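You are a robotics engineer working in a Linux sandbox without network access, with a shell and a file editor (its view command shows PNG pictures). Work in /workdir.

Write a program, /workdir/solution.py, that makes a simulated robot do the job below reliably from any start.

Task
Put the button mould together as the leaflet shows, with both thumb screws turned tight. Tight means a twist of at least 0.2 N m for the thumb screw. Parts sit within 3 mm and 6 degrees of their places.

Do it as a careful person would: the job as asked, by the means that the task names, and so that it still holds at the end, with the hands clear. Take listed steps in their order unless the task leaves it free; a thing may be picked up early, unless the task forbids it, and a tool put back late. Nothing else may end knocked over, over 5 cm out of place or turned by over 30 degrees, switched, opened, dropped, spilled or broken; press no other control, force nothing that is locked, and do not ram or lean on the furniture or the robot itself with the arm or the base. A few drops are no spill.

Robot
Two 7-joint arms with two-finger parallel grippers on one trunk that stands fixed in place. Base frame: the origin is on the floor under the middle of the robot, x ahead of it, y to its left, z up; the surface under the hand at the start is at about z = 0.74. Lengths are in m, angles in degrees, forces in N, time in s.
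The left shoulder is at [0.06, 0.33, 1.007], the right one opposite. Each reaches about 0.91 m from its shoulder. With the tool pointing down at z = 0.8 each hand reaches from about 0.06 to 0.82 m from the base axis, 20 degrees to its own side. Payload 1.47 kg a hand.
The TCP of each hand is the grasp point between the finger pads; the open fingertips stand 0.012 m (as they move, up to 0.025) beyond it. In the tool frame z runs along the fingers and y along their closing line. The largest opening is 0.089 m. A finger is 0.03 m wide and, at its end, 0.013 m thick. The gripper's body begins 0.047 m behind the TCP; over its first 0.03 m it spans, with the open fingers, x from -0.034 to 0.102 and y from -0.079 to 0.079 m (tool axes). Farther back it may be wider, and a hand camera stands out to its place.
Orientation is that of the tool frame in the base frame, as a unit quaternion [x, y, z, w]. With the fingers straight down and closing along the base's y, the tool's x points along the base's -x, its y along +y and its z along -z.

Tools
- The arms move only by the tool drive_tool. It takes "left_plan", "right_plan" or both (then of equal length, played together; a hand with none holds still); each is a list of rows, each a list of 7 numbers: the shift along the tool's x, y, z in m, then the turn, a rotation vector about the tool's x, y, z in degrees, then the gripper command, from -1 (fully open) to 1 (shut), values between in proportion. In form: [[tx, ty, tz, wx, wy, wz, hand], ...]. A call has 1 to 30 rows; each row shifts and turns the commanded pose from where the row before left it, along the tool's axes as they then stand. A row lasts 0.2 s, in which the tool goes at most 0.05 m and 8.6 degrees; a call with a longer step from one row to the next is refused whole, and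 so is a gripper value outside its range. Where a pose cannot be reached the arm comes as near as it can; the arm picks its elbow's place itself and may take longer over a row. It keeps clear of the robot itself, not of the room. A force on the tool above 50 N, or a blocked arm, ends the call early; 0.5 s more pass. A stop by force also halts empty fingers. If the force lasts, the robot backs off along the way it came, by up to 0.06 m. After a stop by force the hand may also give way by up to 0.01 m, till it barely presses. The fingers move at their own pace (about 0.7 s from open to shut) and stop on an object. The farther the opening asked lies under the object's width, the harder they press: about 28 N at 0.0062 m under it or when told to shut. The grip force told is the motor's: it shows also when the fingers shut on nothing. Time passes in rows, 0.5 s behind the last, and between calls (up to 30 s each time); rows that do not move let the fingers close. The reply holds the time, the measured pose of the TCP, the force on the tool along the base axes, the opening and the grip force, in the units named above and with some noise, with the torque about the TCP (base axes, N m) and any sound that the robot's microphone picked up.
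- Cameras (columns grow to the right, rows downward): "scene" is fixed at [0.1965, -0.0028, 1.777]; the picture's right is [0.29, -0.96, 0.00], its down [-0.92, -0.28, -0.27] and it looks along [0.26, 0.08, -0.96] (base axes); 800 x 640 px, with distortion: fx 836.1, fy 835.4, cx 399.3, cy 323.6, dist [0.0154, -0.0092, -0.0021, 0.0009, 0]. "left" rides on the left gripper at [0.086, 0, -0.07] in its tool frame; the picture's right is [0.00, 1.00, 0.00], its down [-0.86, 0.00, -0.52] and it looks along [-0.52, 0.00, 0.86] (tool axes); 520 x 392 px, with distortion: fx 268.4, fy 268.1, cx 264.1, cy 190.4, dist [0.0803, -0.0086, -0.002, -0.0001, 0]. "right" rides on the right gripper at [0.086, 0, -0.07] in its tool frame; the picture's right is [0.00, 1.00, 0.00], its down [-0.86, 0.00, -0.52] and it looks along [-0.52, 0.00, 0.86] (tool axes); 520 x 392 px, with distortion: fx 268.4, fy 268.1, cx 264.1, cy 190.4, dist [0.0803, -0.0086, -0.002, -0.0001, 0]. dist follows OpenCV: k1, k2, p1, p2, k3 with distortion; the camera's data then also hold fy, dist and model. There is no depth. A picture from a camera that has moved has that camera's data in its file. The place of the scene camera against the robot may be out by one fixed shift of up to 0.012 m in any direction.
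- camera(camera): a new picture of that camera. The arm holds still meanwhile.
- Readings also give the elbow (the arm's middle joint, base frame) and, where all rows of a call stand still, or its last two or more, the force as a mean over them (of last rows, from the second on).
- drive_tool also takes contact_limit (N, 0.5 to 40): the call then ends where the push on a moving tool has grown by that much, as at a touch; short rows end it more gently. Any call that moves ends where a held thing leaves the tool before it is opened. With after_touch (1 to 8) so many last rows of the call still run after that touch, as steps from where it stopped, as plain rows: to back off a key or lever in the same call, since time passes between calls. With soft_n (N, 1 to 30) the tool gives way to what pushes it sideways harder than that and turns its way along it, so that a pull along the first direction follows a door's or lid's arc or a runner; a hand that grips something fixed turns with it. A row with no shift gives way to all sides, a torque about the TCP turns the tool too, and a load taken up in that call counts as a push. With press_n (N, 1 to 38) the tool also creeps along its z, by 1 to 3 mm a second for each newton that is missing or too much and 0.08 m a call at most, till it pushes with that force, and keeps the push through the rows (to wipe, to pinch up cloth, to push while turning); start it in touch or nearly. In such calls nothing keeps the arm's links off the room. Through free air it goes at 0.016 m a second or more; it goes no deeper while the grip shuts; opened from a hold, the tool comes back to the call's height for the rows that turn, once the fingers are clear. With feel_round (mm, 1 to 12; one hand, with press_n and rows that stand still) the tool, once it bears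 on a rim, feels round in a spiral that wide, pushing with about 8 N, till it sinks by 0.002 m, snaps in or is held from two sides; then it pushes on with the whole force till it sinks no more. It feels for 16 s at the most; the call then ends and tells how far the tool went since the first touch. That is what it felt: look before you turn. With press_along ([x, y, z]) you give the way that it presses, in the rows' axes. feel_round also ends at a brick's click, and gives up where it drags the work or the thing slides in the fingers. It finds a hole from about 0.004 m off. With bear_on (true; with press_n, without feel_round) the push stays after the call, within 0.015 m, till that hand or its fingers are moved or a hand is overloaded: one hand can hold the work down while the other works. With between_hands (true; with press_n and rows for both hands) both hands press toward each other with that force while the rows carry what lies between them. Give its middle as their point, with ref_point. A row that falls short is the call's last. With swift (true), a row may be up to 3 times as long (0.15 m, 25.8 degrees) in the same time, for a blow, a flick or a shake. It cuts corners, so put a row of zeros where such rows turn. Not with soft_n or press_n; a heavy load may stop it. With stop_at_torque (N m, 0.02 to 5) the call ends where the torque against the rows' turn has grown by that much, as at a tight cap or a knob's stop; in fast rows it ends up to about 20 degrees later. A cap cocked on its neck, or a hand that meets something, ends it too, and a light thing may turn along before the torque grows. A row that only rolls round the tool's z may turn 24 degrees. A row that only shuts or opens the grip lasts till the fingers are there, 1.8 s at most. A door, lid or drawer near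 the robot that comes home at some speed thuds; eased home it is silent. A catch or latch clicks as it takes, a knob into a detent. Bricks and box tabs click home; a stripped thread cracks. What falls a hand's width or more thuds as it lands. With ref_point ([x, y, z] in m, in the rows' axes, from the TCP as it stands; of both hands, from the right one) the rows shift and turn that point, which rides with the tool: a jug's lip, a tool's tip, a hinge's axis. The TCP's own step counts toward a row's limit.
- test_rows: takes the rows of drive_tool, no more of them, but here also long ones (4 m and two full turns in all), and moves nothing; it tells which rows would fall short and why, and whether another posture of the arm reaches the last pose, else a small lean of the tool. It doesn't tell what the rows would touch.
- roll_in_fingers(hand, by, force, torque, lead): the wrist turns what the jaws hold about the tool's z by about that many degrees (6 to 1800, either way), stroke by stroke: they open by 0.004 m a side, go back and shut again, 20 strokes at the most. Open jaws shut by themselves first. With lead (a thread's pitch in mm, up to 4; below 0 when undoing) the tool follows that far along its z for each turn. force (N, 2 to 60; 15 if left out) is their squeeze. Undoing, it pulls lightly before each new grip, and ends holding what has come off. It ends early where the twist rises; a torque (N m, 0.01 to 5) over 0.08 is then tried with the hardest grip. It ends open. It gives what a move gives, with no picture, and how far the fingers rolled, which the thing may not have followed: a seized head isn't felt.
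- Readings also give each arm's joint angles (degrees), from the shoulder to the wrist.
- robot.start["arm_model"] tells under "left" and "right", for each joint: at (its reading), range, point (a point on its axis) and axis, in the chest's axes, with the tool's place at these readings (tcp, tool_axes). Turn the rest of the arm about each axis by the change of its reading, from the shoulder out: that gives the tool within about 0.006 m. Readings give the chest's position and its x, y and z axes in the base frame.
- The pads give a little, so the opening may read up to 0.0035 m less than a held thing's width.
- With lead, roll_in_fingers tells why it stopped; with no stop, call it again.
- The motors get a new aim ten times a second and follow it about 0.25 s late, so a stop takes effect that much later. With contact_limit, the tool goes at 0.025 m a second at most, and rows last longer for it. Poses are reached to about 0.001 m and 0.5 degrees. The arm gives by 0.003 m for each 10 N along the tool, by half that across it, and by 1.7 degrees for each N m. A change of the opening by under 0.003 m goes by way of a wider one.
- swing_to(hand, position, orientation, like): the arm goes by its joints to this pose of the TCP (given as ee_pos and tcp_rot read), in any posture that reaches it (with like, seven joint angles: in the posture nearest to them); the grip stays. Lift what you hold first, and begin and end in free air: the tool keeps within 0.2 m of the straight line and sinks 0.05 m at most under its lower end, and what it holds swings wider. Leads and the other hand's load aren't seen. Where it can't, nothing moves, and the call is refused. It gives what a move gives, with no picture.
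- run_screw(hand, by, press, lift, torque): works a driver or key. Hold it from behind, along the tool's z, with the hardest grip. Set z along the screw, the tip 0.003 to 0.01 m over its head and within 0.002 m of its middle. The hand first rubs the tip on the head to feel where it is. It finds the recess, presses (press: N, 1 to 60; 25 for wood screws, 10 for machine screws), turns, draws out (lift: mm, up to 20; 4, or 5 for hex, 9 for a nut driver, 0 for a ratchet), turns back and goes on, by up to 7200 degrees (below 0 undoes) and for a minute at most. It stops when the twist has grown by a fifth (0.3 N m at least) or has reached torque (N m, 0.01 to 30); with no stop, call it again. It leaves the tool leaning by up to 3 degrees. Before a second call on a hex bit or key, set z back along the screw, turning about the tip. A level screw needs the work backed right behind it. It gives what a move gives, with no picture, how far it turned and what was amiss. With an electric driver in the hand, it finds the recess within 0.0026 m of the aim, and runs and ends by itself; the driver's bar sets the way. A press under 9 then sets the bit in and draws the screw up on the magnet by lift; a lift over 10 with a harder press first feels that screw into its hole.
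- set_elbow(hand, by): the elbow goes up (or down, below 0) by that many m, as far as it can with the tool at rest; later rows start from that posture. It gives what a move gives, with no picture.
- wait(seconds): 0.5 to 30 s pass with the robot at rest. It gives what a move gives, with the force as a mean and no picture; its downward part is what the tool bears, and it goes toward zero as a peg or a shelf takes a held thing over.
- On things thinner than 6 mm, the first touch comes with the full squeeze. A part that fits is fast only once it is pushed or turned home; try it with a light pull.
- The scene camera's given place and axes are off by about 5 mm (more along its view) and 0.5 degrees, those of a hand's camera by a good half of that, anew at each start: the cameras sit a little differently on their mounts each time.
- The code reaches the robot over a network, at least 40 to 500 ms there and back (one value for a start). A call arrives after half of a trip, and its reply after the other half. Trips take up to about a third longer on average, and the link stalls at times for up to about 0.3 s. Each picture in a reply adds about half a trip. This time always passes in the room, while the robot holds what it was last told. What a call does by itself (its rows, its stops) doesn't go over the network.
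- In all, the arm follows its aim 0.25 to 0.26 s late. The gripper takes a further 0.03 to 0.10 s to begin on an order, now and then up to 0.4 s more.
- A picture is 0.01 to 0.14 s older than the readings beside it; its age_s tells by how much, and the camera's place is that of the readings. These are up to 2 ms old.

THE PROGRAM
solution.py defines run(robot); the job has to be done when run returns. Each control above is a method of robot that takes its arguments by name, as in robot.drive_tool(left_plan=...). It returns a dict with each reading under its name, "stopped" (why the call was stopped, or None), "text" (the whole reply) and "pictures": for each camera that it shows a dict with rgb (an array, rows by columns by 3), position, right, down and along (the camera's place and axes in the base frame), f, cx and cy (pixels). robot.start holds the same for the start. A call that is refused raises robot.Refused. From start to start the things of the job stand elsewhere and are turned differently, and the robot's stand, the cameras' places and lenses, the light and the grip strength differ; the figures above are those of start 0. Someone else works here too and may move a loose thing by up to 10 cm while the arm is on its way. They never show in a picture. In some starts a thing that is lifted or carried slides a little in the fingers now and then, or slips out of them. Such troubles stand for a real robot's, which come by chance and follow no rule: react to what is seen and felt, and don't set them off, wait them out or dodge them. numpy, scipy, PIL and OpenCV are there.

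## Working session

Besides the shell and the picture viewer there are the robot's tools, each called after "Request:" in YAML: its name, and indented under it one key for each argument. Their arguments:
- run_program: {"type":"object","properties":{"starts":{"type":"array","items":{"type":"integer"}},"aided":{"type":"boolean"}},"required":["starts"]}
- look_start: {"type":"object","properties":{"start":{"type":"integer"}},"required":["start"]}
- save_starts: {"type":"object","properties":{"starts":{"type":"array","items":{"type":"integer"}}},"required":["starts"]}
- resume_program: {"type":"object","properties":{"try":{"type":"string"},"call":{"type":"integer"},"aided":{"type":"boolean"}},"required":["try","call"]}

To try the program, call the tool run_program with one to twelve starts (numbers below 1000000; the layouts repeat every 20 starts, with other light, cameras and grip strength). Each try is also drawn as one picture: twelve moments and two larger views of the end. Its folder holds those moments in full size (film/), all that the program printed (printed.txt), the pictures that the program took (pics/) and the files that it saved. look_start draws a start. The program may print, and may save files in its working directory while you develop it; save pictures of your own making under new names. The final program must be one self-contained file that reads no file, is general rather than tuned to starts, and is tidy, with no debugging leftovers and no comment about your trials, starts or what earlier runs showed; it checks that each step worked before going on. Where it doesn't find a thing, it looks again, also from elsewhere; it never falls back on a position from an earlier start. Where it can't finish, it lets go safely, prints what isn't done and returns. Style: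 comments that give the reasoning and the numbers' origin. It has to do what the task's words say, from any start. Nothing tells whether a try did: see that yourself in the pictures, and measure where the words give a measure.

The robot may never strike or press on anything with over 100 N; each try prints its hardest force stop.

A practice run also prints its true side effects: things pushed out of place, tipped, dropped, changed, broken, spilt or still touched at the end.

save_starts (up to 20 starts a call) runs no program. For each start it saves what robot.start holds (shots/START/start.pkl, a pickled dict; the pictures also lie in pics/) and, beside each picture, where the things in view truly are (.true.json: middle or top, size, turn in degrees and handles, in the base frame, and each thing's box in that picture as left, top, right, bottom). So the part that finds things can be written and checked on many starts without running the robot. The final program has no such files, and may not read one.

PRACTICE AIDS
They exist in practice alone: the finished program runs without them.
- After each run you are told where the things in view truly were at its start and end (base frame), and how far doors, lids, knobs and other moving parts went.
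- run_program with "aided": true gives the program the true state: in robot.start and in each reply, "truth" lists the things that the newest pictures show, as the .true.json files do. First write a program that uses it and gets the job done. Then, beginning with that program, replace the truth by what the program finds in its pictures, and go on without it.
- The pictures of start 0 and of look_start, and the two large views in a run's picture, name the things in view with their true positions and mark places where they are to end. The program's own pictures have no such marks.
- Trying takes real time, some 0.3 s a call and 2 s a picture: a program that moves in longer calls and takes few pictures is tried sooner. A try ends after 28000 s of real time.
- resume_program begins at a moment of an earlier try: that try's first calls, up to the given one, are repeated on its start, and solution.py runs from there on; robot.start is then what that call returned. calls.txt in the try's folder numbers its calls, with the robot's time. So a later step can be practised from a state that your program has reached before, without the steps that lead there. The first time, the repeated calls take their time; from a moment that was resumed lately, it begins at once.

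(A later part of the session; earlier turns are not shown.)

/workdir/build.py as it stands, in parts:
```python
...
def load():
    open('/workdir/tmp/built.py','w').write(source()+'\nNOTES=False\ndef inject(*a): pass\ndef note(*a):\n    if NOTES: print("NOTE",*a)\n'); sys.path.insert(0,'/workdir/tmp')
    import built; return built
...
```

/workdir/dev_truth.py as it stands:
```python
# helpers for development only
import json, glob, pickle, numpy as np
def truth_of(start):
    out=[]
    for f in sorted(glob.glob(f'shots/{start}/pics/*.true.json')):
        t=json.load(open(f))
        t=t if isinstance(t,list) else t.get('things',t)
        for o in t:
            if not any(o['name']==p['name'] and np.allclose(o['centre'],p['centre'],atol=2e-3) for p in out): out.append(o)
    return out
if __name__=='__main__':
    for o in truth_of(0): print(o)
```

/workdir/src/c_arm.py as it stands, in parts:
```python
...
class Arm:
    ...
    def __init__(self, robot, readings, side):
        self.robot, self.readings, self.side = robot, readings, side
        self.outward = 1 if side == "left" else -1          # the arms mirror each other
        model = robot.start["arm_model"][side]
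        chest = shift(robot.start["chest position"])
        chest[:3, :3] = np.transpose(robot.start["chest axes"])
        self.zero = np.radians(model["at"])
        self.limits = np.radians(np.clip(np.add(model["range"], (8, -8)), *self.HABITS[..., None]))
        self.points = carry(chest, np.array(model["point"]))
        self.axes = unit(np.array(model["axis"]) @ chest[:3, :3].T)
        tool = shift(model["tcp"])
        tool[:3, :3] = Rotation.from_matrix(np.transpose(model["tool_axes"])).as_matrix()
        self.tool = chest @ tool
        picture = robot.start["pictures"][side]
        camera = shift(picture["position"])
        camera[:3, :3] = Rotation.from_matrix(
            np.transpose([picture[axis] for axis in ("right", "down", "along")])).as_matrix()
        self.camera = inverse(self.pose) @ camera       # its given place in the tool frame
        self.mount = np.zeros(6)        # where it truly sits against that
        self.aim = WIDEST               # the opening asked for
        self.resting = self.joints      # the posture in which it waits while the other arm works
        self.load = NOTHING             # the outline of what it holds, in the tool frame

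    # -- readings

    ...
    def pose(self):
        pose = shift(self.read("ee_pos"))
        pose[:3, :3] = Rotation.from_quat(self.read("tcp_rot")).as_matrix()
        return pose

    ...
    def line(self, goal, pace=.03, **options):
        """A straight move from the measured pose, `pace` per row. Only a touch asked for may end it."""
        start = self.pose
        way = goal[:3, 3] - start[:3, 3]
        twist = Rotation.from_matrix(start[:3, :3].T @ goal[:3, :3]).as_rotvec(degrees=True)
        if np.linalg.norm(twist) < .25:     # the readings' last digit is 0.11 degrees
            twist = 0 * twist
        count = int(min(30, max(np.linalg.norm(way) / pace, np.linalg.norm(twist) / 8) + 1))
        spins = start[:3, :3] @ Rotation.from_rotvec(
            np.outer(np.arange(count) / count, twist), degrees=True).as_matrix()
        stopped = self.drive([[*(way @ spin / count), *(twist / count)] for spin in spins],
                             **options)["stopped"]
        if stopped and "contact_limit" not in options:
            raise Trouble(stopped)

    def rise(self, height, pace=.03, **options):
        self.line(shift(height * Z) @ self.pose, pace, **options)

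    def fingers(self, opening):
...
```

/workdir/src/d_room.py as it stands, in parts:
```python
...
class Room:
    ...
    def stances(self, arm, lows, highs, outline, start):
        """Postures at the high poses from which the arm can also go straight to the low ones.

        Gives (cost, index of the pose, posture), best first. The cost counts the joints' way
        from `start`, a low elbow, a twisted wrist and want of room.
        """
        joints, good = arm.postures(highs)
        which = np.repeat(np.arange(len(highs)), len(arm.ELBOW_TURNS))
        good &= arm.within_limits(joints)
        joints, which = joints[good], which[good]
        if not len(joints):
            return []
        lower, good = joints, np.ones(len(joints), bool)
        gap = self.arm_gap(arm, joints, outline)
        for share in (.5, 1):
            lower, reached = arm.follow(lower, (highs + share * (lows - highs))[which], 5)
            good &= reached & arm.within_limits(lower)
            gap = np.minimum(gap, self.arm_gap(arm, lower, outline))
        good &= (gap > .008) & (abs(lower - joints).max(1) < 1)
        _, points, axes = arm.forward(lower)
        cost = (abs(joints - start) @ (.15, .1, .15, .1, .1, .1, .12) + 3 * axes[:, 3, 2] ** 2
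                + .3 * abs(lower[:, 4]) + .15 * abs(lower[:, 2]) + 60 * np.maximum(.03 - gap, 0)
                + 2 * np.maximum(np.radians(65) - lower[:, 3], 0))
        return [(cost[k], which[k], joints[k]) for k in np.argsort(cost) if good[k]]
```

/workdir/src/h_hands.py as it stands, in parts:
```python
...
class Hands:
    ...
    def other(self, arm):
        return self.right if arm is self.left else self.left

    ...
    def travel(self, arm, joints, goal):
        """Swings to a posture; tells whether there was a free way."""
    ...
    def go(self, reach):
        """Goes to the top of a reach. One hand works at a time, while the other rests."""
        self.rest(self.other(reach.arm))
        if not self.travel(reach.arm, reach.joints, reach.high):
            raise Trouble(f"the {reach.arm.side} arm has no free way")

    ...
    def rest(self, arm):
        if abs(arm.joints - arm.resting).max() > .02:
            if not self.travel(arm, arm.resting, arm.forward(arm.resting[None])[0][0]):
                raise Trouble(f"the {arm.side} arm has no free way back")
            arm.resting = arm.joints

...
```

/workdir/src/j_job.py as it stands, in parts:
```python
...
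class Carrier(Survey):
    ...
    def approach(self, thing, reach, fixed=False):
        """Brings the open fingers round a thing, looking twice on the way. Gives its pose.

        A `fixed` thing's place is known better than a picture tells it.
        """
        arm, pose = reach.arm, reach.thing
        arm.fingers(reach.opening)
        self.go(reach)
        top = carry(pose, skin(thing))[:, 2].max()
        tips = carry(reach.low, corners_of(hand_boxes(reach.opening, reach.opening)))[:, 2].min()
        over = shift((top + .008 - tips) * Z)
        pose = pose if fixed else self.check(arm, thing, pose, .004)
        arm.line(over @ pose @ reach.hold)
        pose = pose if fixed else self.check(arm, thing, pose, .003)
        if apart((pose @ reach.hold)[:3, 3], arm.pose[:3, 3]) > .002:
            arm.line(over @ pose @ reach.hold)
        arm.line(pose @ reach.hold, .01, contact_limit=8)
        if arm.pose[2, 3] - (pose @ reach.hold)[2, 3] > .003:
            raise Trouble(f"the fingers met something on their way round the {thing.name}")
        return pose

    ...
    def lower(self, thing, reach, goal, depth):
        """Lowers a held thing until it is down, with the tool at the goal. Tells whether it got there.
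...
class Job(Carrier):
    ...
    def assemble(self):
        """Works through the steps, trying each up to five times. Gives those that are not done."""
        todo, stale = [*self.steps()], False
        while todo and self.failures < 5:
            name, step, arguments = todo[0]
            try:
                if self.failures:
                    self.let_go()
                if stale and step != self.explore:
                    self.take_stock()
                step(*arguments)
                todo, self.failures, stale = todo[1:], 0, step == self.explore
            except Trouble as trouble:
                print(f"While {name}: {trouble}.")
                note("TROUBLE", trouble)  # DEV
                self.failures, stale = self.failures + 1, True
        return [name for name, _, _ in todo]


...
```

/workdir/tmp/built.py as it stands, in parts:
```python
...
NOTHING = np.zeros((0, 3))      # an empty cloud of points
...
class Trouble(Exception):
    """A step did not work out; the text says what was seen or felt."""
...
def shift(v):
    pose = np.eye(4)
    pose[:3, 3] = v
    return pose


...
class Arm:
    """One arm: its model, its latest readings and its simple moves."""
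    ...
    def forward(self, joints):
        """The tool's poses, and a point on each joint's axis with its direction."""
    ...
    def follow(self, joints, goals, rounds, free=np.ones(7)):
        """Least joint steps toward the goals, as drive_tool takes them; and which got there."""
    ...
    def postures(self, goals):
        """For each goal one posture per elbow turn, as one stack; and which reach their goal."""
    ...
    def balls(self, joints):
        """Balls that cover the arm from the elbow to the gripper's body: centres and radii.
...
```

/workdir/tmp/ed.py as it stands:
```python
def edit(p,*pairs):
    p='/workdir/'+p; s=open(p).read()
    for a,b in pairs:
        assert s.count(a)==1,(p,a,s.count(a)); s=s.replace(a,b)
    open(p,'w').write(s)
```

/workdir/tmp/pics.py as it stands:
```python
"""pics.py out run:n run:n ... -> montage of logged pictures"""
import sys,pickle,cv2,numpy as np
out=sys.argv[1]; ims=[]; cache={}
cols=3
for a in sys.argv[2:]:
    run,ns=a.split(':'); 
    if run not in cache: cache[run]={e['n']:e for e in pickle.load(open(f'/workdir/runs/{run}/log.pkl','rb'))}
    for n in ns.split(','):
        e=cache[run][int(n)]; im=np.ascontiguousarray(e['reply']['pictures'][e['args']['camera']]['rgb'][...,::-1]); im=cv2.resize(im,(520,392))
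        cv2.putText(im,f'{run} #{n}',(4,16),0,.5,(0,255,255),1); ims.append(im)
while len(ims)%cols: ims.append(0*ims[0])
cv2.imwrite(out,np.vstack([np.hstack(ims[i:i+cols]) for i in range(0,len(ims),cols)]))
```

```bash
cd /workdir; grep -A4 -B3 "#49 " runs/015_start41/trace.txt | cut -c1-260; echo; grep -A4 -B3 "#338 " runs/015_start48/trace.txt | cut -c1-260; echo; grep -A4 -B3 "#123 " runs/014_start1/trace.txt | cut -c1-260; echo;  grep -A4 -B3 "#353 " runs/015_start57/trace.txt | cut -c1-260; python3 - <<'E'
import pickle
for run,n in (('015_start41',49),('015_start48',338),('014_start1',123)):
    L={e['n']:e for e in pickle.load(open(f'runs/{run}/log.pkl','rb'))}
    print(L[n]['args']); print(L[n]['reply']['text'][-700:])
E
```

```text
  #46 drive_tool left t=95.9 [447.1  87.  803. ] F [0.0, 0.0, -3.6] o 0.0269 {} |  
  #47 drive_tool left t=97.5 [447.   84.5 930.9] F [0.7, 0.6, 0.0] o 0.0263 {} |  {'heard': 'thud'}
  #48 camera left
  #49 swing_to left t=98.7 [465.3  72.6 931.2] F [-0.1, 0.3, -2.4] o 0.0001 {} | stopped (left hand): the held thing left the tool; the commanded pose is now the measured one 
NOTE TROUBLE a swing of the left arm was stopped: stopped (left hand): the held thing left the tool; the commanded pose is now the measured one
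  #50 drive_tool left t=100.8 [463.5  72.9 932.7] F [-0.7, -0.1, -0.4] o 0.0888 {} |  
  #51 drive_tool right t=101.6 [ 329.9 -420.  1080.5] F [-0.1, -0.3, 0.2] o 0.0889 {} |  
  #52 swing_to left t=103.2 [ 445.3   79.8 1065.7] F [-0.1, 0.4, 0.2] o 0.0888 {} |  

  #335 drive_tool left t=667.6 [619.6 377.6 780.1] F [0.9, 0.6, -0.4] o 0.0214 {} |  
  #336 drive_tool left t=669.6 [620.4 378.4 905.1] F [0.9, -0.5, -0.2] o 0.0 {} |  {'heard': 'thud'}
  #337 camera left
  #338 swing_to left t=671.4 [620.9 377.8 905.2] F [-0.6, -0.6, -0.1] o 0.0 {} | stopped (left hand): the held thing left the tool; the commanded pose is now the measured one 
NOTE TROUBLE a swing of the left arm was stopped: stopped (left hand): the held thing left the tool; the commanded pose is now the measured one
  #339 drive_tool left t=673.1 [620.9 378.4 905.4] F [-0.3, -0.4, -0.4] o 0.0886 {} |  
  #340 drive_tool right t=674.6 [ 331.3 -418.9 1081.6] F [-0.7, 0.0, -0.3] o 0.0886 {} |  
  #341 swing_to left t=676.6 [ 592.7  430.  1065.7] F [-1.1, 0.4, -0.9] o 0.0886 {} |  

  #120 drive_tool left t=247.2 [663.1 124.  803.8] F [-0.4, 0.3, -2.4] o 0.0268 {} |  
  #121 drive_tool left t=248.9 [661.6 124.6 919. ] F [-0.3, -0.1, -1.3] o 0.0 {} |  
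  #122 camera left
  #123 swing_to left t=250.4 [662.8 126.3 918.7] F [-0.1, 0.0, -0.5] o 0.0 {} | stopped (left hand): the held thing left the tool; the commanded pose is now the measured one 
NOTE TROUBLE a swing of the left arm was stopped: stopped (left hand): the held thing left the tool; the commanded pose is now the measured one
  #124 drive_tool left t=252.1 [662.6 124.1 919.8] F [-0.1, 0.1, 0.1] o 0.0886 {} |  
  #125 drive_tool right t=253.5 [ 329.2 -421.  1080.5] F [-0.6, -0.6, 0.0] o 0.0888 {} |  
  #126 swing_to left t=255.4 [ 692.5   80.7 1066. ] F [-0.5, 0.4, 0.1] o 0.0886 {} |  

  #351 swing_to left t=577.5 [412.8 424.  905.6] F [0.3, 0.3, -0.7] o 0.0427 {} |  
  #352 camera left
NOTE check spring [412.09 424.2  740.  ] [0.65 0.07 0.  ] 1.0
  #353 drive_tool left t=579.5 [413.  424.4 794.4] F [0.4, -0.4, -0.2] o 0.0427 {} |  
  #354 camera left
NOTE check spring [412.75 424.27 740.  ] [-0.43  0.57  0.  ] 0.97
  #355 drive_tool left t=581.4 [412.6 425.3 771.1] F [0.7, -1.0, -0.6] o 0.0427 {'contact_limit': 8} |  
  #356 drive_tool left t=582.6 [412.4 424.9 771.2] F [-0.4, 1.1, 0.0] o 0.0215 {} |  
{'hand': 'left', 'position': [0.5639894845080275, 0.020869054081949674, 0.9288155999693518], 'orientation': [0.9657885979307674, -0.25933064629334207, -5.913749575544622e-17, -1.587942229519779e-17], 'like': [31.512376628342068, 25.166015752993324, 0.0, 89.80145535575235, 0.0019769308138576362, 65.03268010701838, 1.4540514196079066]}
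ft_ft_torque: [-0.04, -0.04, 0.02]
left_opening: 0.0001
left_gripper_force: 22.3
left_joint angles: [26.2, 4.2, 6.2, 118.0, 0.1, 58.2, 2.4]
left_elbow: [0.1234, 0.2943, 1.2922]
right_ee_pos: [0.3305, -0.4207, 1.0776]
right_tcp_rot: [1.0, -0.003, -0.001, 0.001]
right_force: [0.6, 0.0, -3.2]
right_ft_torque: [0.01, 0.06, 0.0]
right_opening: 0.0889
right_gripper_force: 0.1
right_joint angles: [-13.4, -38.0, -3.4, 131.7, -2.2, 86.2, -15.7]
right_elbow: [-0.0768, -0.2989, 1.2699]
chest position: [0.0007, -0.0005, 1.0069]
chest axes: [[1.0, -0.0001, -0.0007], [0.0001, 1.0, 0.0004], [0.0007, -0.0004, 1.0]]
stopped (left hand): the held thing left the tool; the commanded pose is now the measured one
{'hand': 'left', 'position': [0.48005126648113977, 0.023983969709096636, 0.910979541649599], 'orientation': [0.9237142786241739, -0.3830821471510024, -5.656118673219004e-17, -2.345701626594852e-17], 'like': [36.07575381812865, 12.587618621035542, 0.0, 110.8169801357764, 0.0002428185090453678, 56.60845798006347, -8.979822113443577]}
 [-0.6, -0.6, -0.1]
left_ft_torque: [0.03, 0.05, -0.02]
left_opening: 0.0
left_gripper_force: 18.7
left_joint angles: [-5.4, 20.8, 0.5, 100.2, -0.1, 58.9, -4.7]
left_elbow: [0.2136, 0.3413, 1.2614]
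right_ee_pos: [0.3314, -0.419, 1.0815]
right_tcp_rot: [1.0, 0.003, 0.004, 0.003]
right_force: [0.1, -0.2, 0.6]
right_ft_torque: [0.02, 0.04, 0.0]
right_opening: 0.0284
right_gripper_force: 0.1
right_joint angles: [-14.4, -38.1, -2.4, 131.4, -1.7, 86.1, -16.6]
right_elbow: [-0.0734, -0.2972, 1.27]
chest position: [-0.0, -0.0002, 1.0071]
chest axes: [[1.0, 0.0, 0.0], [0.0, 1.0, 0.0002], [0.0, -0.0002, 1.0]]
stopped (left hand): the held thing left the tool; the commanded pose is now the measured one
{'hand': 'left', 'position': [0.5162410629835135, -0.04094182444548142, 0.9188155999693518], 'orientation': [0.924420343907357, -0.38137517980356783, -5.660442076164201e-17, -2.335249466103428e-17], 'like': [39.10915631627276, 24.97416722953596, 0.0, 91.73726337786515, -0.004096241188675207, 63.29321797641655, -5.7443879923846035]}
, -0.5]
left_ft_torque: [0.01, 0.01, 0.04]
left_opening: 0.0
left_gripper_force: 21.2
left_joint angles: [18.8, 35.5, -0.2, 75.4, 0.2, 69.2, -11.1]
left_elbow: [0.262, 0.2603, 1.2123]
right_ee_pos: [0.3291, -0.4205, 1.0807]
right_tcp_rot: [1.0, 0.004, 0.004, 0.0]
right_force: [-1.3, -0.2, -0.6]
right_ft_torque: [0.02, -0.01, 0.0]
right_opening: 0.0351
right_gripper_force: 0.0
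right_joint angles: [-17.6, -38.2, -0.7, 131.6, -0.3, 86.3, -18.6]
right_elbow: [-0.0747, -0.2863, 1.2711]
chest position: [-0.0003, -0.0001, 1.0069]
chest axes: [[1.0, -0.0001, 0.0001], [0.0001, 1.0, 0.0], [-0.0001, 0.0, 1.0]]
stopped (left hand): the held thing left the tool; the commanded pose is now the measured one
```

```bash
cd /workdir; cat > tmp/t38.py <<'E'
import sys; sys.path.insert(0,'/workdir')
from dev_world import *
run='015_start40'
L={e['n']:e for e in pickle.load(open(f'runs/{run}/log.pkl','rb'))}
r=L[0]['reply']; rob=types.SimpleNamespace(start=r); rd=dict(r); a=Arm(rob,rd,'left')
like=np.radians(L[114]['args']['like'])[None]; hi=a.forward(like)[0]
Q,ok=a.postures(hi)
for q0 in [like[0],*Q[ok]]:
  lo=shift(-.137*Z)@hi
  for n,rounds in ((2,5),(4,3),(20,3)):
    q=q0[None]; ys=[]
    for s in np.arange(0,n+1)/n:
        q,ok=a.follow(q,hi+s*(lo-hi),rounds); c,rad=a.balls(q); ys.append((c[0,:,1]+rad).max())
    print(np.degrees(q0).round(),n,ok,np.degrees(q[0]).round(),np.round(np.array([ys[0],max(ys)])*1000))
E
python3 tmp/t38.py
```

```text
[ -68.  -21.   60.  136.    6.   48. -118.] 2 [ True] [-122.  -16.  117.  144.    1.   24. -109.] [439. 454.]
[ -68.  -21.   60.  136.    6.   48. -118.] 4 [ True] [-123.  -16.  118.  144.   -1.   24. -108.] [439. 467.]
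[ -68.  -21.   60.  136.    6.   48. -118.] 20 [ True] [-122.  -16.  117.  144.    0.   24. -109.] [439. 464.]
[ 59. -20. -60. 134. -38.  59. -84.] 2 [ True] [  53.   14.  -58.  144.   -6.   24. -104.] [536. 536.]
[ 59. -20. -60. 134. -38.  59. -84.] 4 [False] [  59.   17.  -64.  144.    2.   24. -110.] [536. 536.]
[ 59. -20. -60. 134. -38.  59. -84.] 20 [ True] [  56.   15.  -61.  144.   -2.   24. -107.] [536. 536.]
[ 36. -13. -40. 135. -28.  54. -91.] 2 [ True] [ 36.  10. -43. 143. -17.  25. -96.] [492. 492.]
[ 36. -13. -40. 135. -28.  54. -91.] 4 [ True] [ 36.  10. -43. 143. -17.  25. -96.] [492. 492.]
[ 36. -13. -40. 135. -28.  54. -91.] 20 [ True] [ 35.  10. -42. 143. -18.  25. -95.] [492. 492.]
[ 21. -11. -25. 135. -24.  52. -95.] 2 [ True] [ 20.   8. -27. 143. -24.  26. -91.] [473. 473.]
[ 21. -11. -25. 135. -24.  52. -95.] 4 [ True] [ 19.   8. -27. 143. -24.  26. -91.] [473. 473.]
[ 21. -11. -25. 135. -24.  52. -95.] 20 [ True] [ 19.   8. -27. 143. -24.  26. -91.] [473. 473.]
[  7. -10. -12. 136. -21.  51. -97.] 2 [ True] [  6.   8. -14. 143. -27.  27. -88.] [466. 475.]
[  7. -10. -12. 136. -21.  51. -97.] 4 [ True] [  6.   8. -14. 143. -27.  27. -88.] [466. 475.]
[  7. -10. -12. 136. -21.  51. -97.] 20 [ True] [  6.   8. -14. 143. -27.  27. -88.] [466. 475.]
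[ -5. -10.   0. 136. -18.  50. -99.] 2 [ True] [ -7.   7.  -1. 142. -30.  28. -86.] [464. 477.]
[ -5. -10.   0. 136. -18.  50. -99.] 4 [ True] [ -7.   7.  -1. 142. -30.  28. -86.] [464. 477.]
[ -5. -10.   0. 136. -18.  50. -99.] 20 [ True] [ -7.   7.  -1. 142. -30.  28. -86.] [464. 477.]
[ -18.  -10.   12.  136.  -16.   50. -101.] 2 [ True] [-20.   8.  12. 142. -33.  29. -84.] [462. 479.]
[ -18.  -10.   12.  136.  -16.   50. -101.] 4 [ True] [-20.   8.  11. 142. -33.  29. -84.] [462. 479.]
[ -18.  -10.   12.  136.  -16.   50. -101.] 20 [ True] [-19.   8.  11. 142. -33.  29. -84.] [462. 479.]
[ -31.  -11.   25.  136.  -12.   49. -104.] 2 [ True] [-34.   8.  26. 142. -37.  30. -82.] [458. 481.]
[ -31.  -11.   25.  136.  -12.   49. -104.] 4 [ True] [-34.   8.  25. 142. -37.  30. -82.] [458. 481.]
[ -31.  -11.   25.  136.  -12.   49. -104.] 20 [ True] [-33.   8.  24. 142. -37.  30. -82.] [458. 481.]
[ -47.  -13.   40.  136.   -7.   48. -108.] 2 [ True] [-52.  11.  43. 141. -42.  32. -78.] [453. 498.]
[ -47.  -13.   40.  136.   -7.   48. -108.] 4 [ True] [-51.  10.  42. 141. -42.  32. -78.] [453. 497.]
[ -47.  -13.   40.  136.   -7.   48. -108.] 20 [ True] [-49.  10.  41. 141. -41.  32. -79.] [453. 495.]
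[ -68.  -21.   60.  136.    6.   48. -118.] 2 [ True] [-122.  -16.  117.  144.    1.   24. -109.] [439. 454.]
[ -68.  -21.   60.  136.    6.   48. -118.] 4 [ True] [-123.  -16.  118.  144.   -1.   24. -108.] [439. 467.]
[ -68.  -21.   60.  136.    6.   48. -118.] 20 [ True] [-122.  -16.  117.  144.    0.   24. -109.] [439. 464.]
```

```bash
cd /workdir; cat runs/015_start44/printed.txt | cut -c1-200; grep -n "TROUBLE\|NOTE stock\|NOTE pillar\|thud" runs/015_start44/trace.txt | cut -c1-330 | head -24; echo; cat runs/015_start50/printed.txt | cut -c1-200;  grep -n "TROUBLE\|NOTE stock\|NOTE pillar\|thud" runs/015_start50/trace.txt | cut -c1-330 | head -24
```

```text
drops {('pin', 1): 0.96, ('spring', 1): 0.68, ('screw', 2): 0.42}
While fitting locating pin 1: test drop of the pin.
While fitting pillar 2: a swing of the left arm was stopped: stopped (left hand): the held thing left the tool; the commanded pose is now the measured one.
While fitting pillar 4: no pillar was found.
While fitting pillar 4: no pillar was found.
While fitting pillar 4: no pillar was found.
While fitting pillar 4: no pillar was found.
While fitting pillar 4: no pillar was found.
Not done: fitting pillar 4, fitting spring 1, fitting spring 2, fitting spring 3, fitting spring 4, fitting the stripper plate, fitting thumb screw 1, fitting thumb screw 2, tightening screw 1, tighte
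calls 563 sim 1172.4 real 2115 cpu 540
46:NOTE pillar () [([519.0, 152.0], 0.83), ([523.0, 198.0], 0.7), ([528.0, 245.0], 0.76), ([533.0, 292.0], 0.78)]
49:NOTE stock {'base': [540.0, -10.0], 'stripper plate': [558.0, -315.0], 'pillar rack': [554.0, 219.0], 'pin block': [678.0, -130.0]} [0, 0, 0, 0, 0]
170:  #129 drive_tool right t=205.9 [ 678.6 -129.   943.4] F [0.5, 0.0, 0.3] o 0.015 {} |  {'heard': 'thud'}
174:NOTE TROUBLE test drop of the pin
191:NOTE pillar () [([519.0, 152.0], 0.79), ([524.0, 199.0], 0.71), ([529.0, 246.0], 0.63), ([533.0, 293.0], 0.59)]
194:NOTE stock {'base': [540.0, -10.0], 'stripper plate': [557.0, -315.0], 'pillar rack': [554.0, 219.0], 'pin block': [678.0, -130.0]} [0, 0, 0, 0, 0]
271:  #206 swing_to left t=324.8 [579.1 -76.1 940. ] F [-0.8, -0.2, 0.3] o 0.0 {} | stopped (left hand): the held thing left the tool; the commanded pose is now the measured one {'heard': 'thud'}
272:NOTE TROUBLE a swing of the left arm was stopped: stopped (left hand): the held thing left the tool; the commanded pose is now the measured one
288:NOTE pillar () [([520.0, 152.0], 0.21), ([525.0, 199.0], 0.12), ([529.0, 245.0], 0.77), ([534.0, 292.0], 0.75)]
289:NOTE pillar (True,) [([410.0, -109.0], 0.27), ([410.0, -47.0], 0.29), ([410.0, -509.0], 0.15), ([411.0, -363.0], 0.33), ([789.0, -267.0], 0.29), ([670.0, -473.0], 0.12), ([725.0, -473.0], 0.09), ([791.0, -252.0], 0.24)]
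290:NOTE pillar (False,) [([524.0, 117.0], 0.64), ([524.0, 117.0], 0.76), ([821.0, -51.0], 0.49), ([820.0, -51.0], 0.47), ([827.0, 33.0], 0.54), ([826.0, 34.0], 0.43), ([825.0, 1.0], 0.53), ([825.0, -1.0], 0.51), ([818.0, -75.0], 0.54), ([819.0, -70.0], 0.55), ([831.0, 78.0], 0.54), ([831.0, 77.0], 0.57), ([816.0, -106.0], 0.53)
300:NOTE pillar () [([519.0, 151.0], 0.14)]
301:NOTE pillar (True,) [([570.0, 94.0], 0.25)]
302:NOTE pillar (False,) [([523.0, 117.0], 0.45), ([522.0, 117.0], 0.52), ([549.0, 118.0], 0.28), ([547.0, 118.0], 0.27), ([496.0, 117.0], 0.26), ([496.0, 118.0], 0.26), ([575.0, 119.0], 0.15), ([575.0, 119.0], 0.19)]
303:NOTE stock {'base': [540.0, -10.0], 'stripper plate': [557.0, -314.0], 'pillar rack': [555.0, 219.0], 'pin block': [678.0, -129.0]} [0, 0, 1, 0, 0]
328:NOTE pillar () [([520.0, 152.0], 0.2), ([526.0, 199.0], 0.21), ([528.0, 246.0], 0.85), ([533.0, 293.0], 0.9)]
329:NOTE pillar (True,) [([812.0, -274.0], 0.37), ([814.0, -231.0], 0.55), ([813.0, -253.0], 0.56), ([815.0, -205.0], 0.52), ([818.0, -178.0], 0.29), ([822.0, -132.0], 0.44), ([795.0, -229.0], 0.39), ([820.0, -26.0], 0.23), ([792.0, -207.0], 0.34)]
330:NOTE pillar (False,) [([523.0, 117.0], 0.7), ([524.0, 117.0], 0.79), ([831.0, 77.0], 0.5), ([830.0, 77.0], 0.42), ([822.0, 1.0], 0.42), ([820.0, 3.0], 0.49), ([823.0, -27.0], 0.44), ([820.0, -24.0], 0.38), ([829.0, 51.0], 0.55), ([829.0, 50.0], 0.53), ([817.0, -66.0], 0.45), ([817.0, -66.0], 0.46), ([816.0, -106.0], 0.5), ([
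340:NOTE pillar () [([519.0, 151.0], 0.12)]
341:NOTE pillar (True,) [([570.0, 94.0], 0.25)]
342:NOTE pillar (False,) [([523.0, 117.0], 0.47), ([523.0, 117.0], 0.51), ([551.0, 118.0], 0.26), ([551.0, 118.0], 0.24), ([499.0, 115.0], 0.28), ([499.0, 117.0], 0.3), ([575.0, 119.0], 0.17), ([575.0, 119.0], 0.19)]
343:NOTE stock {'base': [540.0, -10.0], 'stripper plate': [558.0, -315.0], 'pillar rack': [554.0, 220.0], 'pin block': [678.0, -129.0]} [0, 0, 1, 0, 0]
427:NOTE TROUBLE no pillar was found
443:NOTE pillar () [([520.0, 152.0], 0.25), ([524.0, 199.0], 0.12), ([529.0, 246.0], 0.14), ([533.0, 292.0], 0.19)]

drops {('pillar', 4): 0.78, ('spring', 3): 0.92, ('plate', 1): 0.53}
While fitting pillar 4: test drop of the pillar.
While fitting pillar 4: no pillar was found.
While fitting pillar 4: no pillar was found.
While fitting pillar 4: no pillar was found.
While fitting pillar 4: no pillar was found.
Not done: fitting pillar 4, fitting spring 1, fitting spring 2, fitting spring 3, fitting spring 4, fitting the stripper plate, fitting thumb screw 1, fitting thumb screw 2, tightening screw 1, tighte
calls 417 sim 976.6 real 1727 cpu 379
46:NOTE pillar () [([604.0, 182.0], 0.82), ([587.0, 226.0], 0.92), ([569.0, 270.0], 0.82), ([552.0, 313.0], 0.81)]
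49:NOTE stock {'base': [540.0, -10.0], 'stripper plate': [661.0, -291.0], 'pillar rack': [604.0, 258.0], 'pin block': [667.0, 40.0]} [0, 0, 0, 0, 0]
305:  #231 drive_tool left t=452.3 [550.7 311.3 914.5] F [0.1, 0.1, 0.7] o 0.0169 {} |  {'heard': 'thud'}
309:NOTE TROUBLE test drop of the pillar
325:NOTE pillar () [([604.0, 184.0], 0.09), ([587.0, 225.0], 0.15), ([569.0, 269.0], 0.14), ([553.0, 313.0], 0.28)]
326:NOTE pillar (True,) [([766.0, -473.0], 0.16), ([684.0, -473.0], 0.13), ([408.0, -100.0], 0.29), ([700.0, -473.0], 0.13), ([723.0, -473.0], 0.1), ([743.0, -473.0], 0.12), ([634.0, -364.0], 0.31), ([410.0, -49.0], 0.28)]
327:NOTE pillar (False,) [([736.0, -299.0], 0.33), ([737.0, -299.0], 0.34), ([593.0, -293.0], 0.3), ([591.0, -290.0], 0.26), ([697.0, -232.0], 0.29), ([698.0, -233.0], 0.3), ([710.0, -253.0], 0.32), ([711.0, -255.0], 0.32), ([724.0, -277.0], 0.32), ([724.0, -277.0], 0.34), ([752.0, -326.0], 0.23), ([750.0, -321.0], 0.23), ([578.
330:NOTE stock {'base': [540.0, -10.0], 'stripper plate': [661.0, -291.0], 'pillar rack': [603.0, 258.0], 'pin block': [668.0, 40.0]} [0, 0, 1, 0, 0]
355:NOTE pillar () [([604.0, 181.0], 0.31), ([586.0, 226.0], 0.3), ([568.0, 269.0], 0.22), ([550.0, 313.0], 0.32)]
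356:NOTE pillar (True,) [([404.0, -514.0], 0.22), ([404.0, -381.0], 0.15), ([431.0, -492.0], 0.15), ([404.0, -89.0], 0.28), ([404.0, -396.0], 0.15), ([404.0, -413.0], 0.15), ([404.0, -360.0], 0.18), ([403.0, -446.0], 0.21), ([404.0, -461.0], 0.22)]
357:NOTE pillar (False,) [([698.0, -233.0], 0.27), ([696.0, -229.0], 0.26), ([629.0, -354.0], 0.22), ([629.0, -355.0], 0.24), ([733.0, -295.0], 0.37), ([735.0, -299.0], 0.37), ([593.0, -293.0], 0.35), ([594.0, -295.0], 0.36), ([693.0, -379.0], 0.38), ([690.0, -381.0], 0.39), ([682.0, -206.0], 0.25), ([682.0, -205.0], 0.3), ([711
360:NOTE stock {'base': [540.0, -10.0], 'stripper plate': [662.0, -291.0], 'pillar rack': [603.0, 258.0], 'pin block': [667.0, 41.0]} [0, 0, 1, 0, 0]
369:NOTE TROUBLE no pillar was found
385:NOTE pillar () [([606.0, 182.0], 0.1), ([587.0, 226.0], 0.16), ([570.0, 270.0], 0.15), ([553.0, 313.0], 0.26)]
386:NOTE pillar (True,) [([409.0, -99.0], 0.31), ([636.0, -364.0], 0.33), ([656.0, -474.0], 0.12), ([698.0, -474.0], 0.12), ([409.0, -360.0], 0.3), ([403.0, -521.0], 0.21), ([680.0, -474.0], 0.12), ([409.0, 236.0], 0.23)]
387:NOTE pillar (False,) [([738.0, -299.0], 0.27), ([738.0, -300.0], 0.28), ([587.0, -282.0], 0.29), ([587.0, -281.0], 0.28), ([702.0, -239.0], 0.32), ([702.0, -239.0], 0.32), ([724.0, -277.0], 0.28), ([725.0, -277.0], 0.33), ([600.0, -305.0], 0.35), ([602.0, -307.0], 0.35), ([753.0, -324.0], 0.26), ([753.0, -325.0], 0.28), ([57
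390:NOTE stock {'base': [540.0, -10.0], 'stripper plate': [662.0, -291.0], 'pillar rack': [604.0, 258.0], 'pin block': [668.0, 40.0]} [0, 0, 1, 0, 0]
415:NOTE pillar () [([606.0, 182.0], 0.29), ([586.0, 230.0], 0.18), ([569.0, 270.0], 0.2), ([550.0, 313.0], 0.31)]
416:NOTE pillar (True,) [([404.0, -514.0], 0.22), ([404.0, -377.0], 0.15), ([404.0, -398.0], 0.13), ([431.0, -510.0], 0.3), ([404.0, -414.0], 0.15), ([404.0, -90.0], 0.23), ([403.0, -359.0], 0.22), ([404.0, -430.0], 0.16), ([404.0, -451.0], 0.21)]
417:NOTE pillar (False,) [([691.0, -226.0], 0.22), ([691.0, -226.0], 0.24), ([628.0, -355.0], 0.22), ([628.0, -355.0], 0.27), ([690.0, -379.0], 0.28), ([693.0, -378.0], 0.29), ([591.0, -289.0], 0.28), ([591.0, -288.0], 0.26), ([705.0, -248.0], 0.26), ([704.0, -244.0], 0.38), ([738.0, -300.0], 0.31), ([737.0, -300.0], 0.39), ([64
420:NOTE stock {'base': [540.0, -10.0], 'stripper plate': [662.0, -292.0], 'pillar rack': [604.0, 259.0], 'pin block': [668.0, 41.0]} [0, 0, 1, 0, 0]
428:NOTE TROUBLE no pillar was found
444:NOTE pillar () [([604.0, 182.0], 0.14), ([586.0, 226.0], 0.16), ([569.0, 269.0], 0.16), ([552.0, 312.0], 0.26)]
445:NOTE pillar (True,) [([752.0, -473.0], 0.16), ([702.0, -473.0], 0.13), ([409.0, -98.0], 0.28), ([732.0, -473.0], 0.1), ([635.0, -363.0], 0.33), ([409.0, -362.0], 0.29), ([410.0, -49.0], 0.32), ([409.0, 262.0], 0.22)]
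```

```bash
cd /workdir; sed -n 273,303p runs/015_start44/trace.txt | grep camera | tr '\n' ' '; echo; sed -n 305,356p runs/015_start50/trace.txt | grep camera | tr '\n' ' '
```

```text
  #210 camera left   #212 camera left   #214 camera left   #216 camera left   #219 camera right   #221 camera right   #224 camera left   #226 camera left   #228 camera left 
  #233 camera left   #237 camera left   #239 camera left   #241 camera left   #243 camera left   #246 camera right   #248 camera right   #250 camera right   #252 camera right   #254 camera right   #256 camera right   #258 camera right   #261 camera left   #263 camera left   #265 camera left   #267 camera left   #270 camera left   #272 camera left 
```

```bash
cd /workdir; python3 tmp/pics.py tmp/a.png 015_start44:214,224,226,228 015_start50:233,237,239,241,243
```

```text
(no output)
```

View /workdir/tmp/a.png

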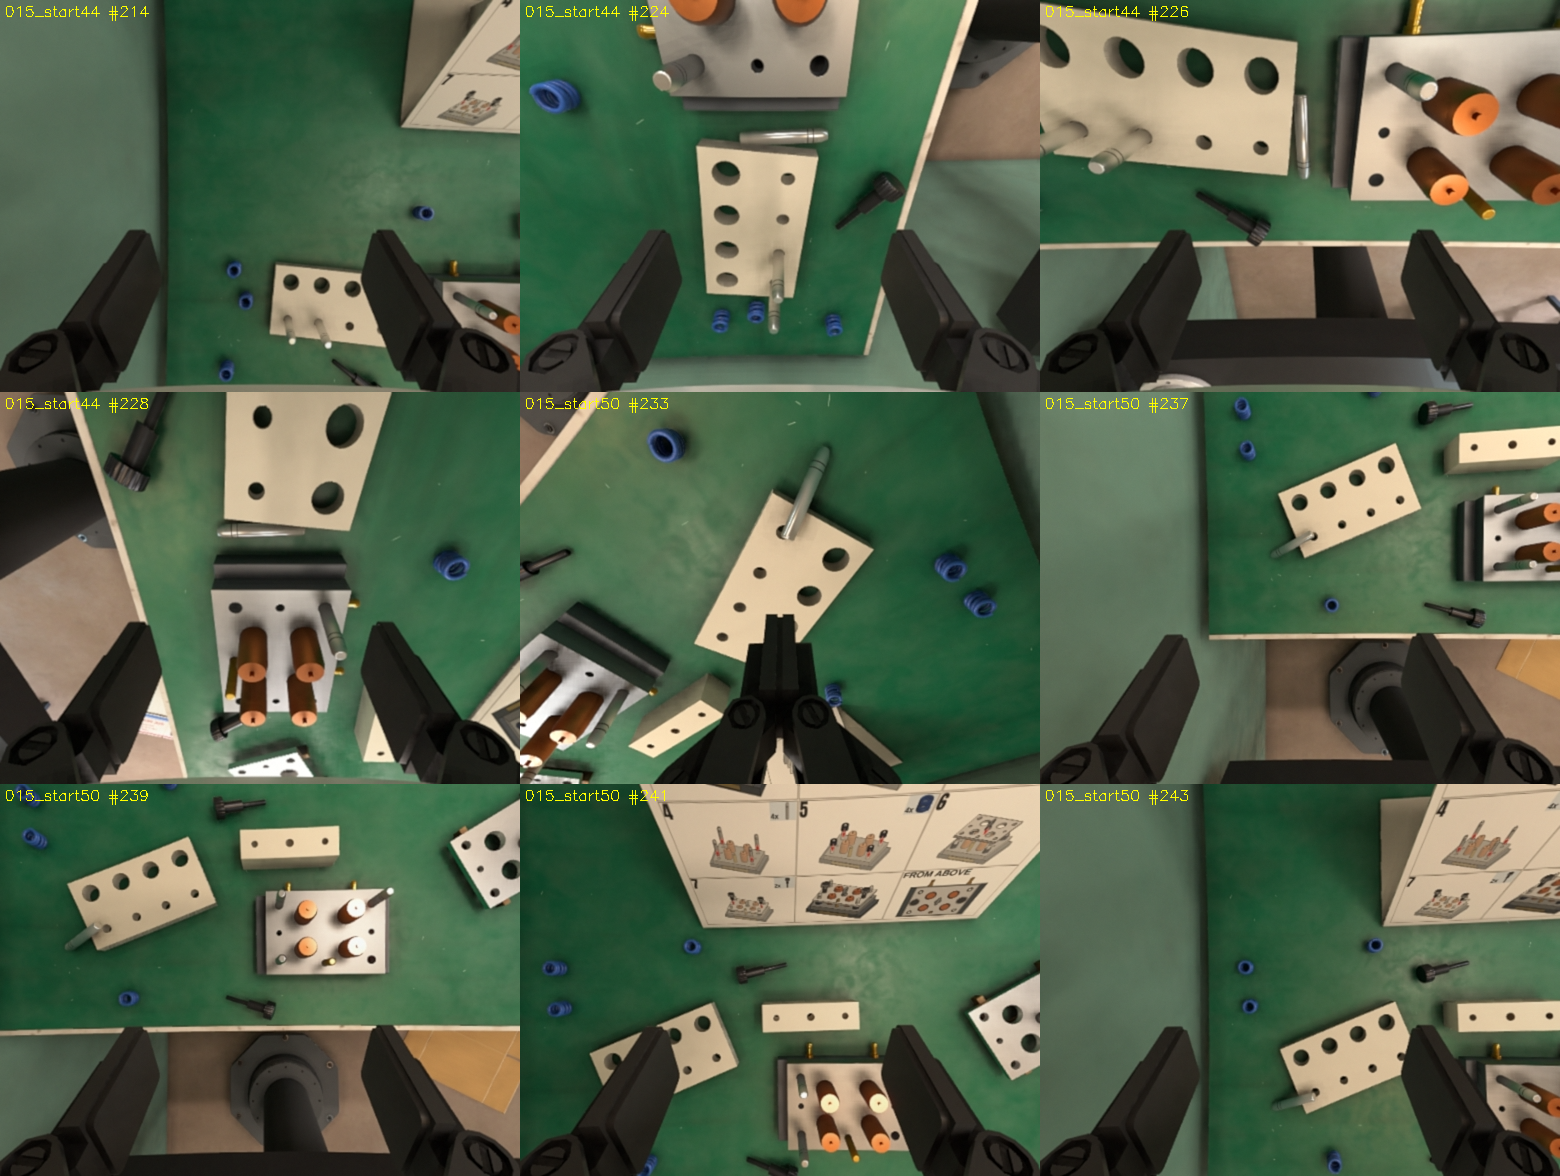

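```bash
cd /workdir; python3 - <<'E'
import pickle,re,os
L={e['n']:e for e in pickle.load(open('runs/015_start50/log.pkl','rb'))}
for o in L[233]['reply']['truth']:
    if 'pillar' in o['name']: print(o)
L={e['n']:e for e in pickle.load(open('runs/015_start44/log.pkl','rb'))}
for o in L[226]['reply']['truth']:
    print(o)
E
for r in runs/01[345]*; do grep -H -B1 "left the tool" $r/trace.txt | grep -v TROUBLE | grep -v "^--" | cut -c1-150; done | grep "left the tool\|stopped" | cut -c1-130
```

```text
{'name': 'guide pillar', 'centre': [0.537, 0.347, 0.759], 'size': [0.012, 0.012, 0.076], 'yaw': -124.0, 'tilt': 114, 'foot_top_z': [0.736, 0.782]}
{'name': 'guide pillar', 'centre': [0.5, 0.056, 0.798], 'size': [0.012, 0.012, 0.076], 'yaw': 90.0, 'tilt': 0, 'foot_top_z': [0.76, 0.836]}
{'name': 'guide pillar', 'centre': [0.58, -0.076, 0.798], 'size': [0.012, 0.012, 0.076], 'yaw': 91.0, 'tilt': 0, 'foot_top_z': [0.76, 0.836]}
{'name': 'guide pillar', 'centre': [0.58, 0.056, 0.798], 'size': [0.012, 0.012, 0.076], 'yaw': 90.0, 'tilt': 0, 'foot_top_z': [0.76, 0.836]}
{'name': 'guide pillar', 'centre': [0.533, 0.292, 0.778], 'size': [0.012, 0.012, 0.076], 'yaw': 84.0, 'tilt': 0, 'foot_top_z': [0.74, 0.816]}
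{'name': 'copper core', 'centre': [0.516, 0.021, 0.793], 'size': [0.027, 0.027, 0.067], 'yaw': 16.0, 'tilt': 0, 'foot_top_z': [0.76, 0.827]}
{'name': 'die spring', 'centre': [0.695, 0.084, 0.751], 'size': [0.022, 0.021, 0.022], 'yaw': -24.0, 'tilt': 0, 'foot_top_z': [0.74, 0.762]}
{'name': 'guide pillar', 'centre': [0.528, 0.245, 0.778], 'size': [0.012, 0.012, 0.076], 'yaw': 84.0, 'tilt': 0, 'foot_top_z': [0.74, 0.816]}
{'name': 'copper core', 'centre': [0.564, 0.021, 0.793], 'size': [0.027, 0.027, 0.067], 'yaw': 174.0, 'tilt': 0, 'foot_top_z': [0.76, 0.827]}
{'name': 'guide pillar', 'centre': [0.523, 0.116, 0.746], 'size': [0.012, 0.012, 0.076], 'yaw': -87.0, 'tilt': 90, 'foot_top_z': [0.738, 0.754]}
{'name': 'copper core', 'centre': [0.516, -0.041, 0.793], 'size': [0.027, 0.027, 0.067], 'yaw': -67.0, 'tilt': 0, 'foot_top_z': [0.76, 0.827]}
{'name': 'die spring', 'centre': [0.607, 0.375, 0.751], 'size': [0.022, 0.021, 0.022], 'yaw': -163.0, 'tilt': 0, 'foot_top_z': [0.74, 0.762]}
{'name': 'guide pillar', 'centre': [0.58, 0.056, 0.798], 'size': [0.012, 0.012, 0.076], 'yaw': 15.0, 'tilt': 0, 'foot_top_z': [0.76, 0.836]}
{'name': 'copper core', 'centre': [0.564, -0.041, 0.793], 'size': [0.027, 0.027, 0.067], 'yaw': -103.0, 'tilt': 0, 'foot_top_z': [0.76, 0.827]}
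{'name': 'die spring', 'centre': [0.455, 0.386, 0.751], 'size': [0.022, 0.021, 0.022], 'yaw': 61.0, 'tilt': 0, 'foot_top_z': [0.74, 0.762]}
{'name': 'brass locating pin', 'centre': [0.496, -0.01, 0.791], 'size': [0.01, 0.01, 0.062], 'yaw': 135.0, 'tilt': 0, 'foot_top_z': [0.76, 0.822]}
{'name': 'stripper plate', 'centre': [0.558, -0.315, 0.777], 'size': [0.164, 0.112, 0.045], 'yaw': -66.0, 'tilt': 0, 'foot_top_z': [0.754, 0.799]}
{'name': 'thumb screw', 'centre': [0.442, 0.189, 0.75], 'size': [0.028, 0.028, 0.08], 'yaw': -32.0, 'tilt': 81, 'foot_top_z': [0.727, 0.772]}
{'name': 'thumb screw', 'centre': [0.494, -0.157, 0.75], 'size': [0.028, 0.028, 0.08], 'yaw': -63.0, 'tilt': 81, 'foot_top_z': [0.73, 0.77]}
{'name': 'parts block', 'centre': [0.554, 0.22, 0.749], 'size': [0.19, 0.104, 0.018], 'yaw': -96.0, 'tilt': 0, 'foot_top_z': [0.74, 0.758]}
runs/013_start1/trace.txt:  #73 drive_tool right t=167.3 [ 599.3 -154.3  919.5] F [0.0, 0.4, 0.0] o 0.0001 {} | stopped in row 4 (
runs/013_start1/trace.txt:  #74 drive_tool left t=168.3 [ 300.   300.  1079.1] F [0.5, -0.1, -0.1] o 0.0887 {} | stopped in row 1 
runs/014_start1/trace.txt:  #123 swing_to left t=250.4 [662.8 126.3 918.7] F [-0.1, 0.0, -0.5] o 0.0 {} | stopped (left hand): the
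runs/014_start19/trace.txt:  #224 drive_tool right t=387.6 [575.8  -7.3 861.2] F [0.6, -0.7, 0.3] o 0.0002 {} | stopped in row 6 (
runs/015_start41/trace.txt:  #49 swing_to left t=98.7 [465.3  72.6 931.2] F [-0.1, 0.3, -2.4] o 0.0001 {} | stopped (left hand): t
runs/015_start44/trace.txt:  #206 swing_to left t=324.8 [579.1 -76.1 940. ] F [-0.8, -0.2, 0.3] o 0.0 {} | stopped (left hand): th
runs/015_start48/trace.txt:  #338 swing_to left t=671.4 [620.9 377.8 905.2] F [-0.6, -0.6, -0.1] o 0.0 {} | stopped (left hand): t
runs/015_start48/trace.txt:  #389 swing_to left t=791.4 [480.   42.4 913.9] F [-1.3, -0.8, -0.1] o 0.0 {} | stopped (left hand): t
```

```bash
cd /workdir; cat > tmp/e1.py <<'E'
import sys; sys.path.insert(0,'/workdir/tmp')
from ed import edit
edit('src/c_arm.py',
('''        self.load = NOTHING             # the outline of what it holds, in the tool frame
''','''        self.load = NOTHING             # the outline of what it holds, in the tool frame
        self.tried = []                 # the postures from which it has reached down in this step
'''),
('''        """A straight move from the measured pose, `pace` per row. Only a touch asked for may end it."""''',
 '''        """A straight move, `pace` per row. Only a touch asked for may end it; tells whether one did."""'''),
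('''            raise Trouble(stopped)

    def rise(self, height, pace=.03, **options):
        self.line(''','''            raise Trouble(stopped)
        return bool(stopped)

    def rise(self, height, pace=.03, **options):
        return self.line('''))
edit('src/d_room.py',
('''        from `start`, a low elbow, a twisted wrist and want of room.
''','''        from `start`, a low elbow, a twisted wrist and want of room; and a posture already tried
        in this step, so that a new attempt differs from the one that failed.
'''),
('''        good &= (gap > .008) & (abs(lower - joints).max(1) < 1)
''','''        # Where joint 3 has to turn far, the shoulder is near its singularity and the elbow may go either way.
        good &= (gap > .008) & (abs(lower - joints) < (1, 1, .35, 1, 1, 1, 1)).all(1)
'''),
('''                + 2 * np.maximum(np.radians(65) - lower[:, 3], 0))
''','''                + 2 * np.maximum(np.radians(65) - lower[:, 3], 0))
        for tried in arm.tried:
            near = abs(joints - tried) < .35
            cost += .5 * near[:, :4].all(1) + near.all(1)
'''))
edit('src/h_hands.py',
('''        self.rest(self.other(reach.arm))
        if not self.travel(reach.arm''','''        self.rest(self.other(reach.arm))
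        reach.arm.tried.append(reach.joints)
        if not self.travel(reach.arm'''))
edit('src/j_job.py',
('''        arm.line(pose @ reach.hold, .01, contact_limit=8)
        if arm.pose[2, 3] - (pose @ reach.hold)[2, 3] > .003:
''','''        if arm.line(pose @ reach.hold, .01, contact_limit=8) and (arm.pose - pose @ reach.hold)[2, 3] > .003:
'''),
('''                todo, self.failures, stale = todo[1:], 0, step == self.explore
''','''                todo, self.failures, stale = todo[1:], 0, step == self.explore
                self.left.tried, self.right.tried = [], []
'''))
E
python3 tmp/e1.py; cat fake.py | head -40; (python3 tmp/plan_all.py 0 1 2 3 4 5 6 7 8 9 > tmp/pa0.txt 2>&1 &) ; sleep 2; python3 tmp/plan_all.py 10 11 12 13 14 15 16 17 18 19 > tmp/pa1.txt 2>&1; sleep 45; cat tmp/pa0.txt tmp/pa1.txt | cut -c1-220
```

```text
"""Kinematic stand-in for the robot, to catch bugs before spending simulator time."""
import pickle, numpy as np, sys, importlib.util
from scipy.spatial.transform import Rotation
class Refused(Exception): pass
class Fake:
    Refused=Refused
    def __init__(s,S,start):
        s.start=pickle.load(open(f'/workdir/shots/{start}/start.pkl','rb')); s.S=S
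        s.r={k:v for k,v in s.start.items() if k not in('pictures','arm_model')}
        s.arms={h:S.Arm(s,s.r,h) for h in('left','right')}
    def set(s,h,q):
        P=s.arms[h].forward(q[None])[0][0]
        s.r[h+'_ee_pos']=P[:3,3].round(4).tolist(); s.r[h+'_tcp_rot']=Rotation.from_matrix(P[:3,:3]).as_quat().tolist(); s.r[h+'_joint angles']=np.degrees(q).tolist()
    def reply(s): return dict(s.r,stopped=None,text='',pictures={})
    def swing_to(s,hand,position,orientation,like):
        s.set(hand,np.radians(like)); s.r['time']+=3; return s.reply()
    def drive_tool(s,left_plan=None,right_plan=None,**k):
        h='left' if left_plan else 'right'; a=s.arms[h]; P=a.pose; q=a.joints[None]
        rows=left_plan or right_plan; assert len(rows)<=30
        for row in rows:
            assert np.linalg.norm(row[:3])<=.05 and np.linalg.norm(row[3:6])<=8.6,row
            P=P@s.S.nudge(np.r_[row[:3],np.radians(row[3:6])]); q,ok=a.follow(q,P[None],8)
            if not ok[0]: print("   short",h,P[:3,3].round(3),np.degrees(q).round())
        s.set(h,q[0]); s.r[h+'_opening']=(1-row[6])/2*.089; s.r['time']+=.2*len(rows)+.7
        return s.reply()
    def camera(s,camera): return dict(pictures={camera:s.start['pictures'][camera]},stopped=None,text='')
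    def roll_in_fingers(s,**k): return dict(s.reply(),stopped='the twist at the wrist rose to the torque asked for')
if __name__=='__main__':
    import solution as S, os
    os.chdir('tmp')
    for k in sys.argv[1:]: S.LOG.clear(); S.run(Fake(S,int(k)))
0 ok 37 cor27L15/15:2 scr28L27/54:2 scr28R27/54:2
1 ok 38 spr21L15/15:3 scr28L27/54:2 scr28R27/54:2
2 ok 39 scr28R15/15:1* cor27L15/15:1 spr21L30/30:3 spr21L15/15:2 scr28L15/66:1 scr28R15/66:1
3 ok 35 spr21L15/15:2 scr28L27/54:2 scr28L27/54:2
4 ok 35 cor27L30/30:0 spr21L15/15:1 scr28L27/54:2 scr28R15/66:1
5 ok 42 cor27L15/15:0 spr21L15/15:1 scr28L27/54:2 scr28L27/54:2
6 ok 44 scr28R15/15:1* cor27L15/15:1 cor27L30/30:1 scr28R15/66:1 scr28L15/66:4
7 ok 46 cor27L15/15:1 scr28L27/54:2 scr28R27/54:2
8 ok 44 spr21L15/15:1 scr28L27/54:3 scr28R15/66:2
9 ok 61 scr14R0/0:3* scr14R0/0:3* cor27L15/15:2 pil12L15/15:1 pil12L15/15:1 pil12L15/15:1 spr21L30/30:4 scr28L15/66:1 scr28R15/66:1
10 ok 39 cor27L15/15:2 cor27L15/15:1 cor27L15/15:1 spr21L15/15:3 spr21L15/15:2 spr21L15/15:2 scr28L27/54:2 scr28L27/54:2
11 ok 31 cor27L15/15:1 spr21L15/15:2 spr21L15/15:2 scr28L15/66:2 scr28R15/66:1
12 ok 45 scr8L0/0:3* cor27L15/15:1 scr28L15/66:2 scr28R15/66:2
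13 ok 38 spr21L15/15:2 scr28L27/54:2 scr28R27/54:2
14 ok 53 scr28R15/15:4* scr28L0/0:4* cor27L30/30:1 cor27L15/15:1 spr21L15/15:1 scr28L27/54:2 scr28R27/54:2
15 ok 49 scr14R0/0:2* cor27L15/15:0 cor27L15/15:0 pin10L15/15:2 spr21L15/15:2 scr28R27/54:2 scr28R27/54:2
16 ok 46 scr14R0/0:2* cor27L15/15:1 cor27L15/15:2 spr21L15/15:2 scr28L27/54:2 scr28R15/66:2
17 ok 48 spr21L30/30:3 spr21L30/30:2 scr28R15/66:2 scr28L27/54:2
18 ok 51 scr28R30/30:3* cor27L15/15:1 scr28L27/54:4 scr28R15/66:1
19 ok 41 cor27L15/15:1 spr21L0/0:3 scr28L27/54:2 scr28R15/66:1
```

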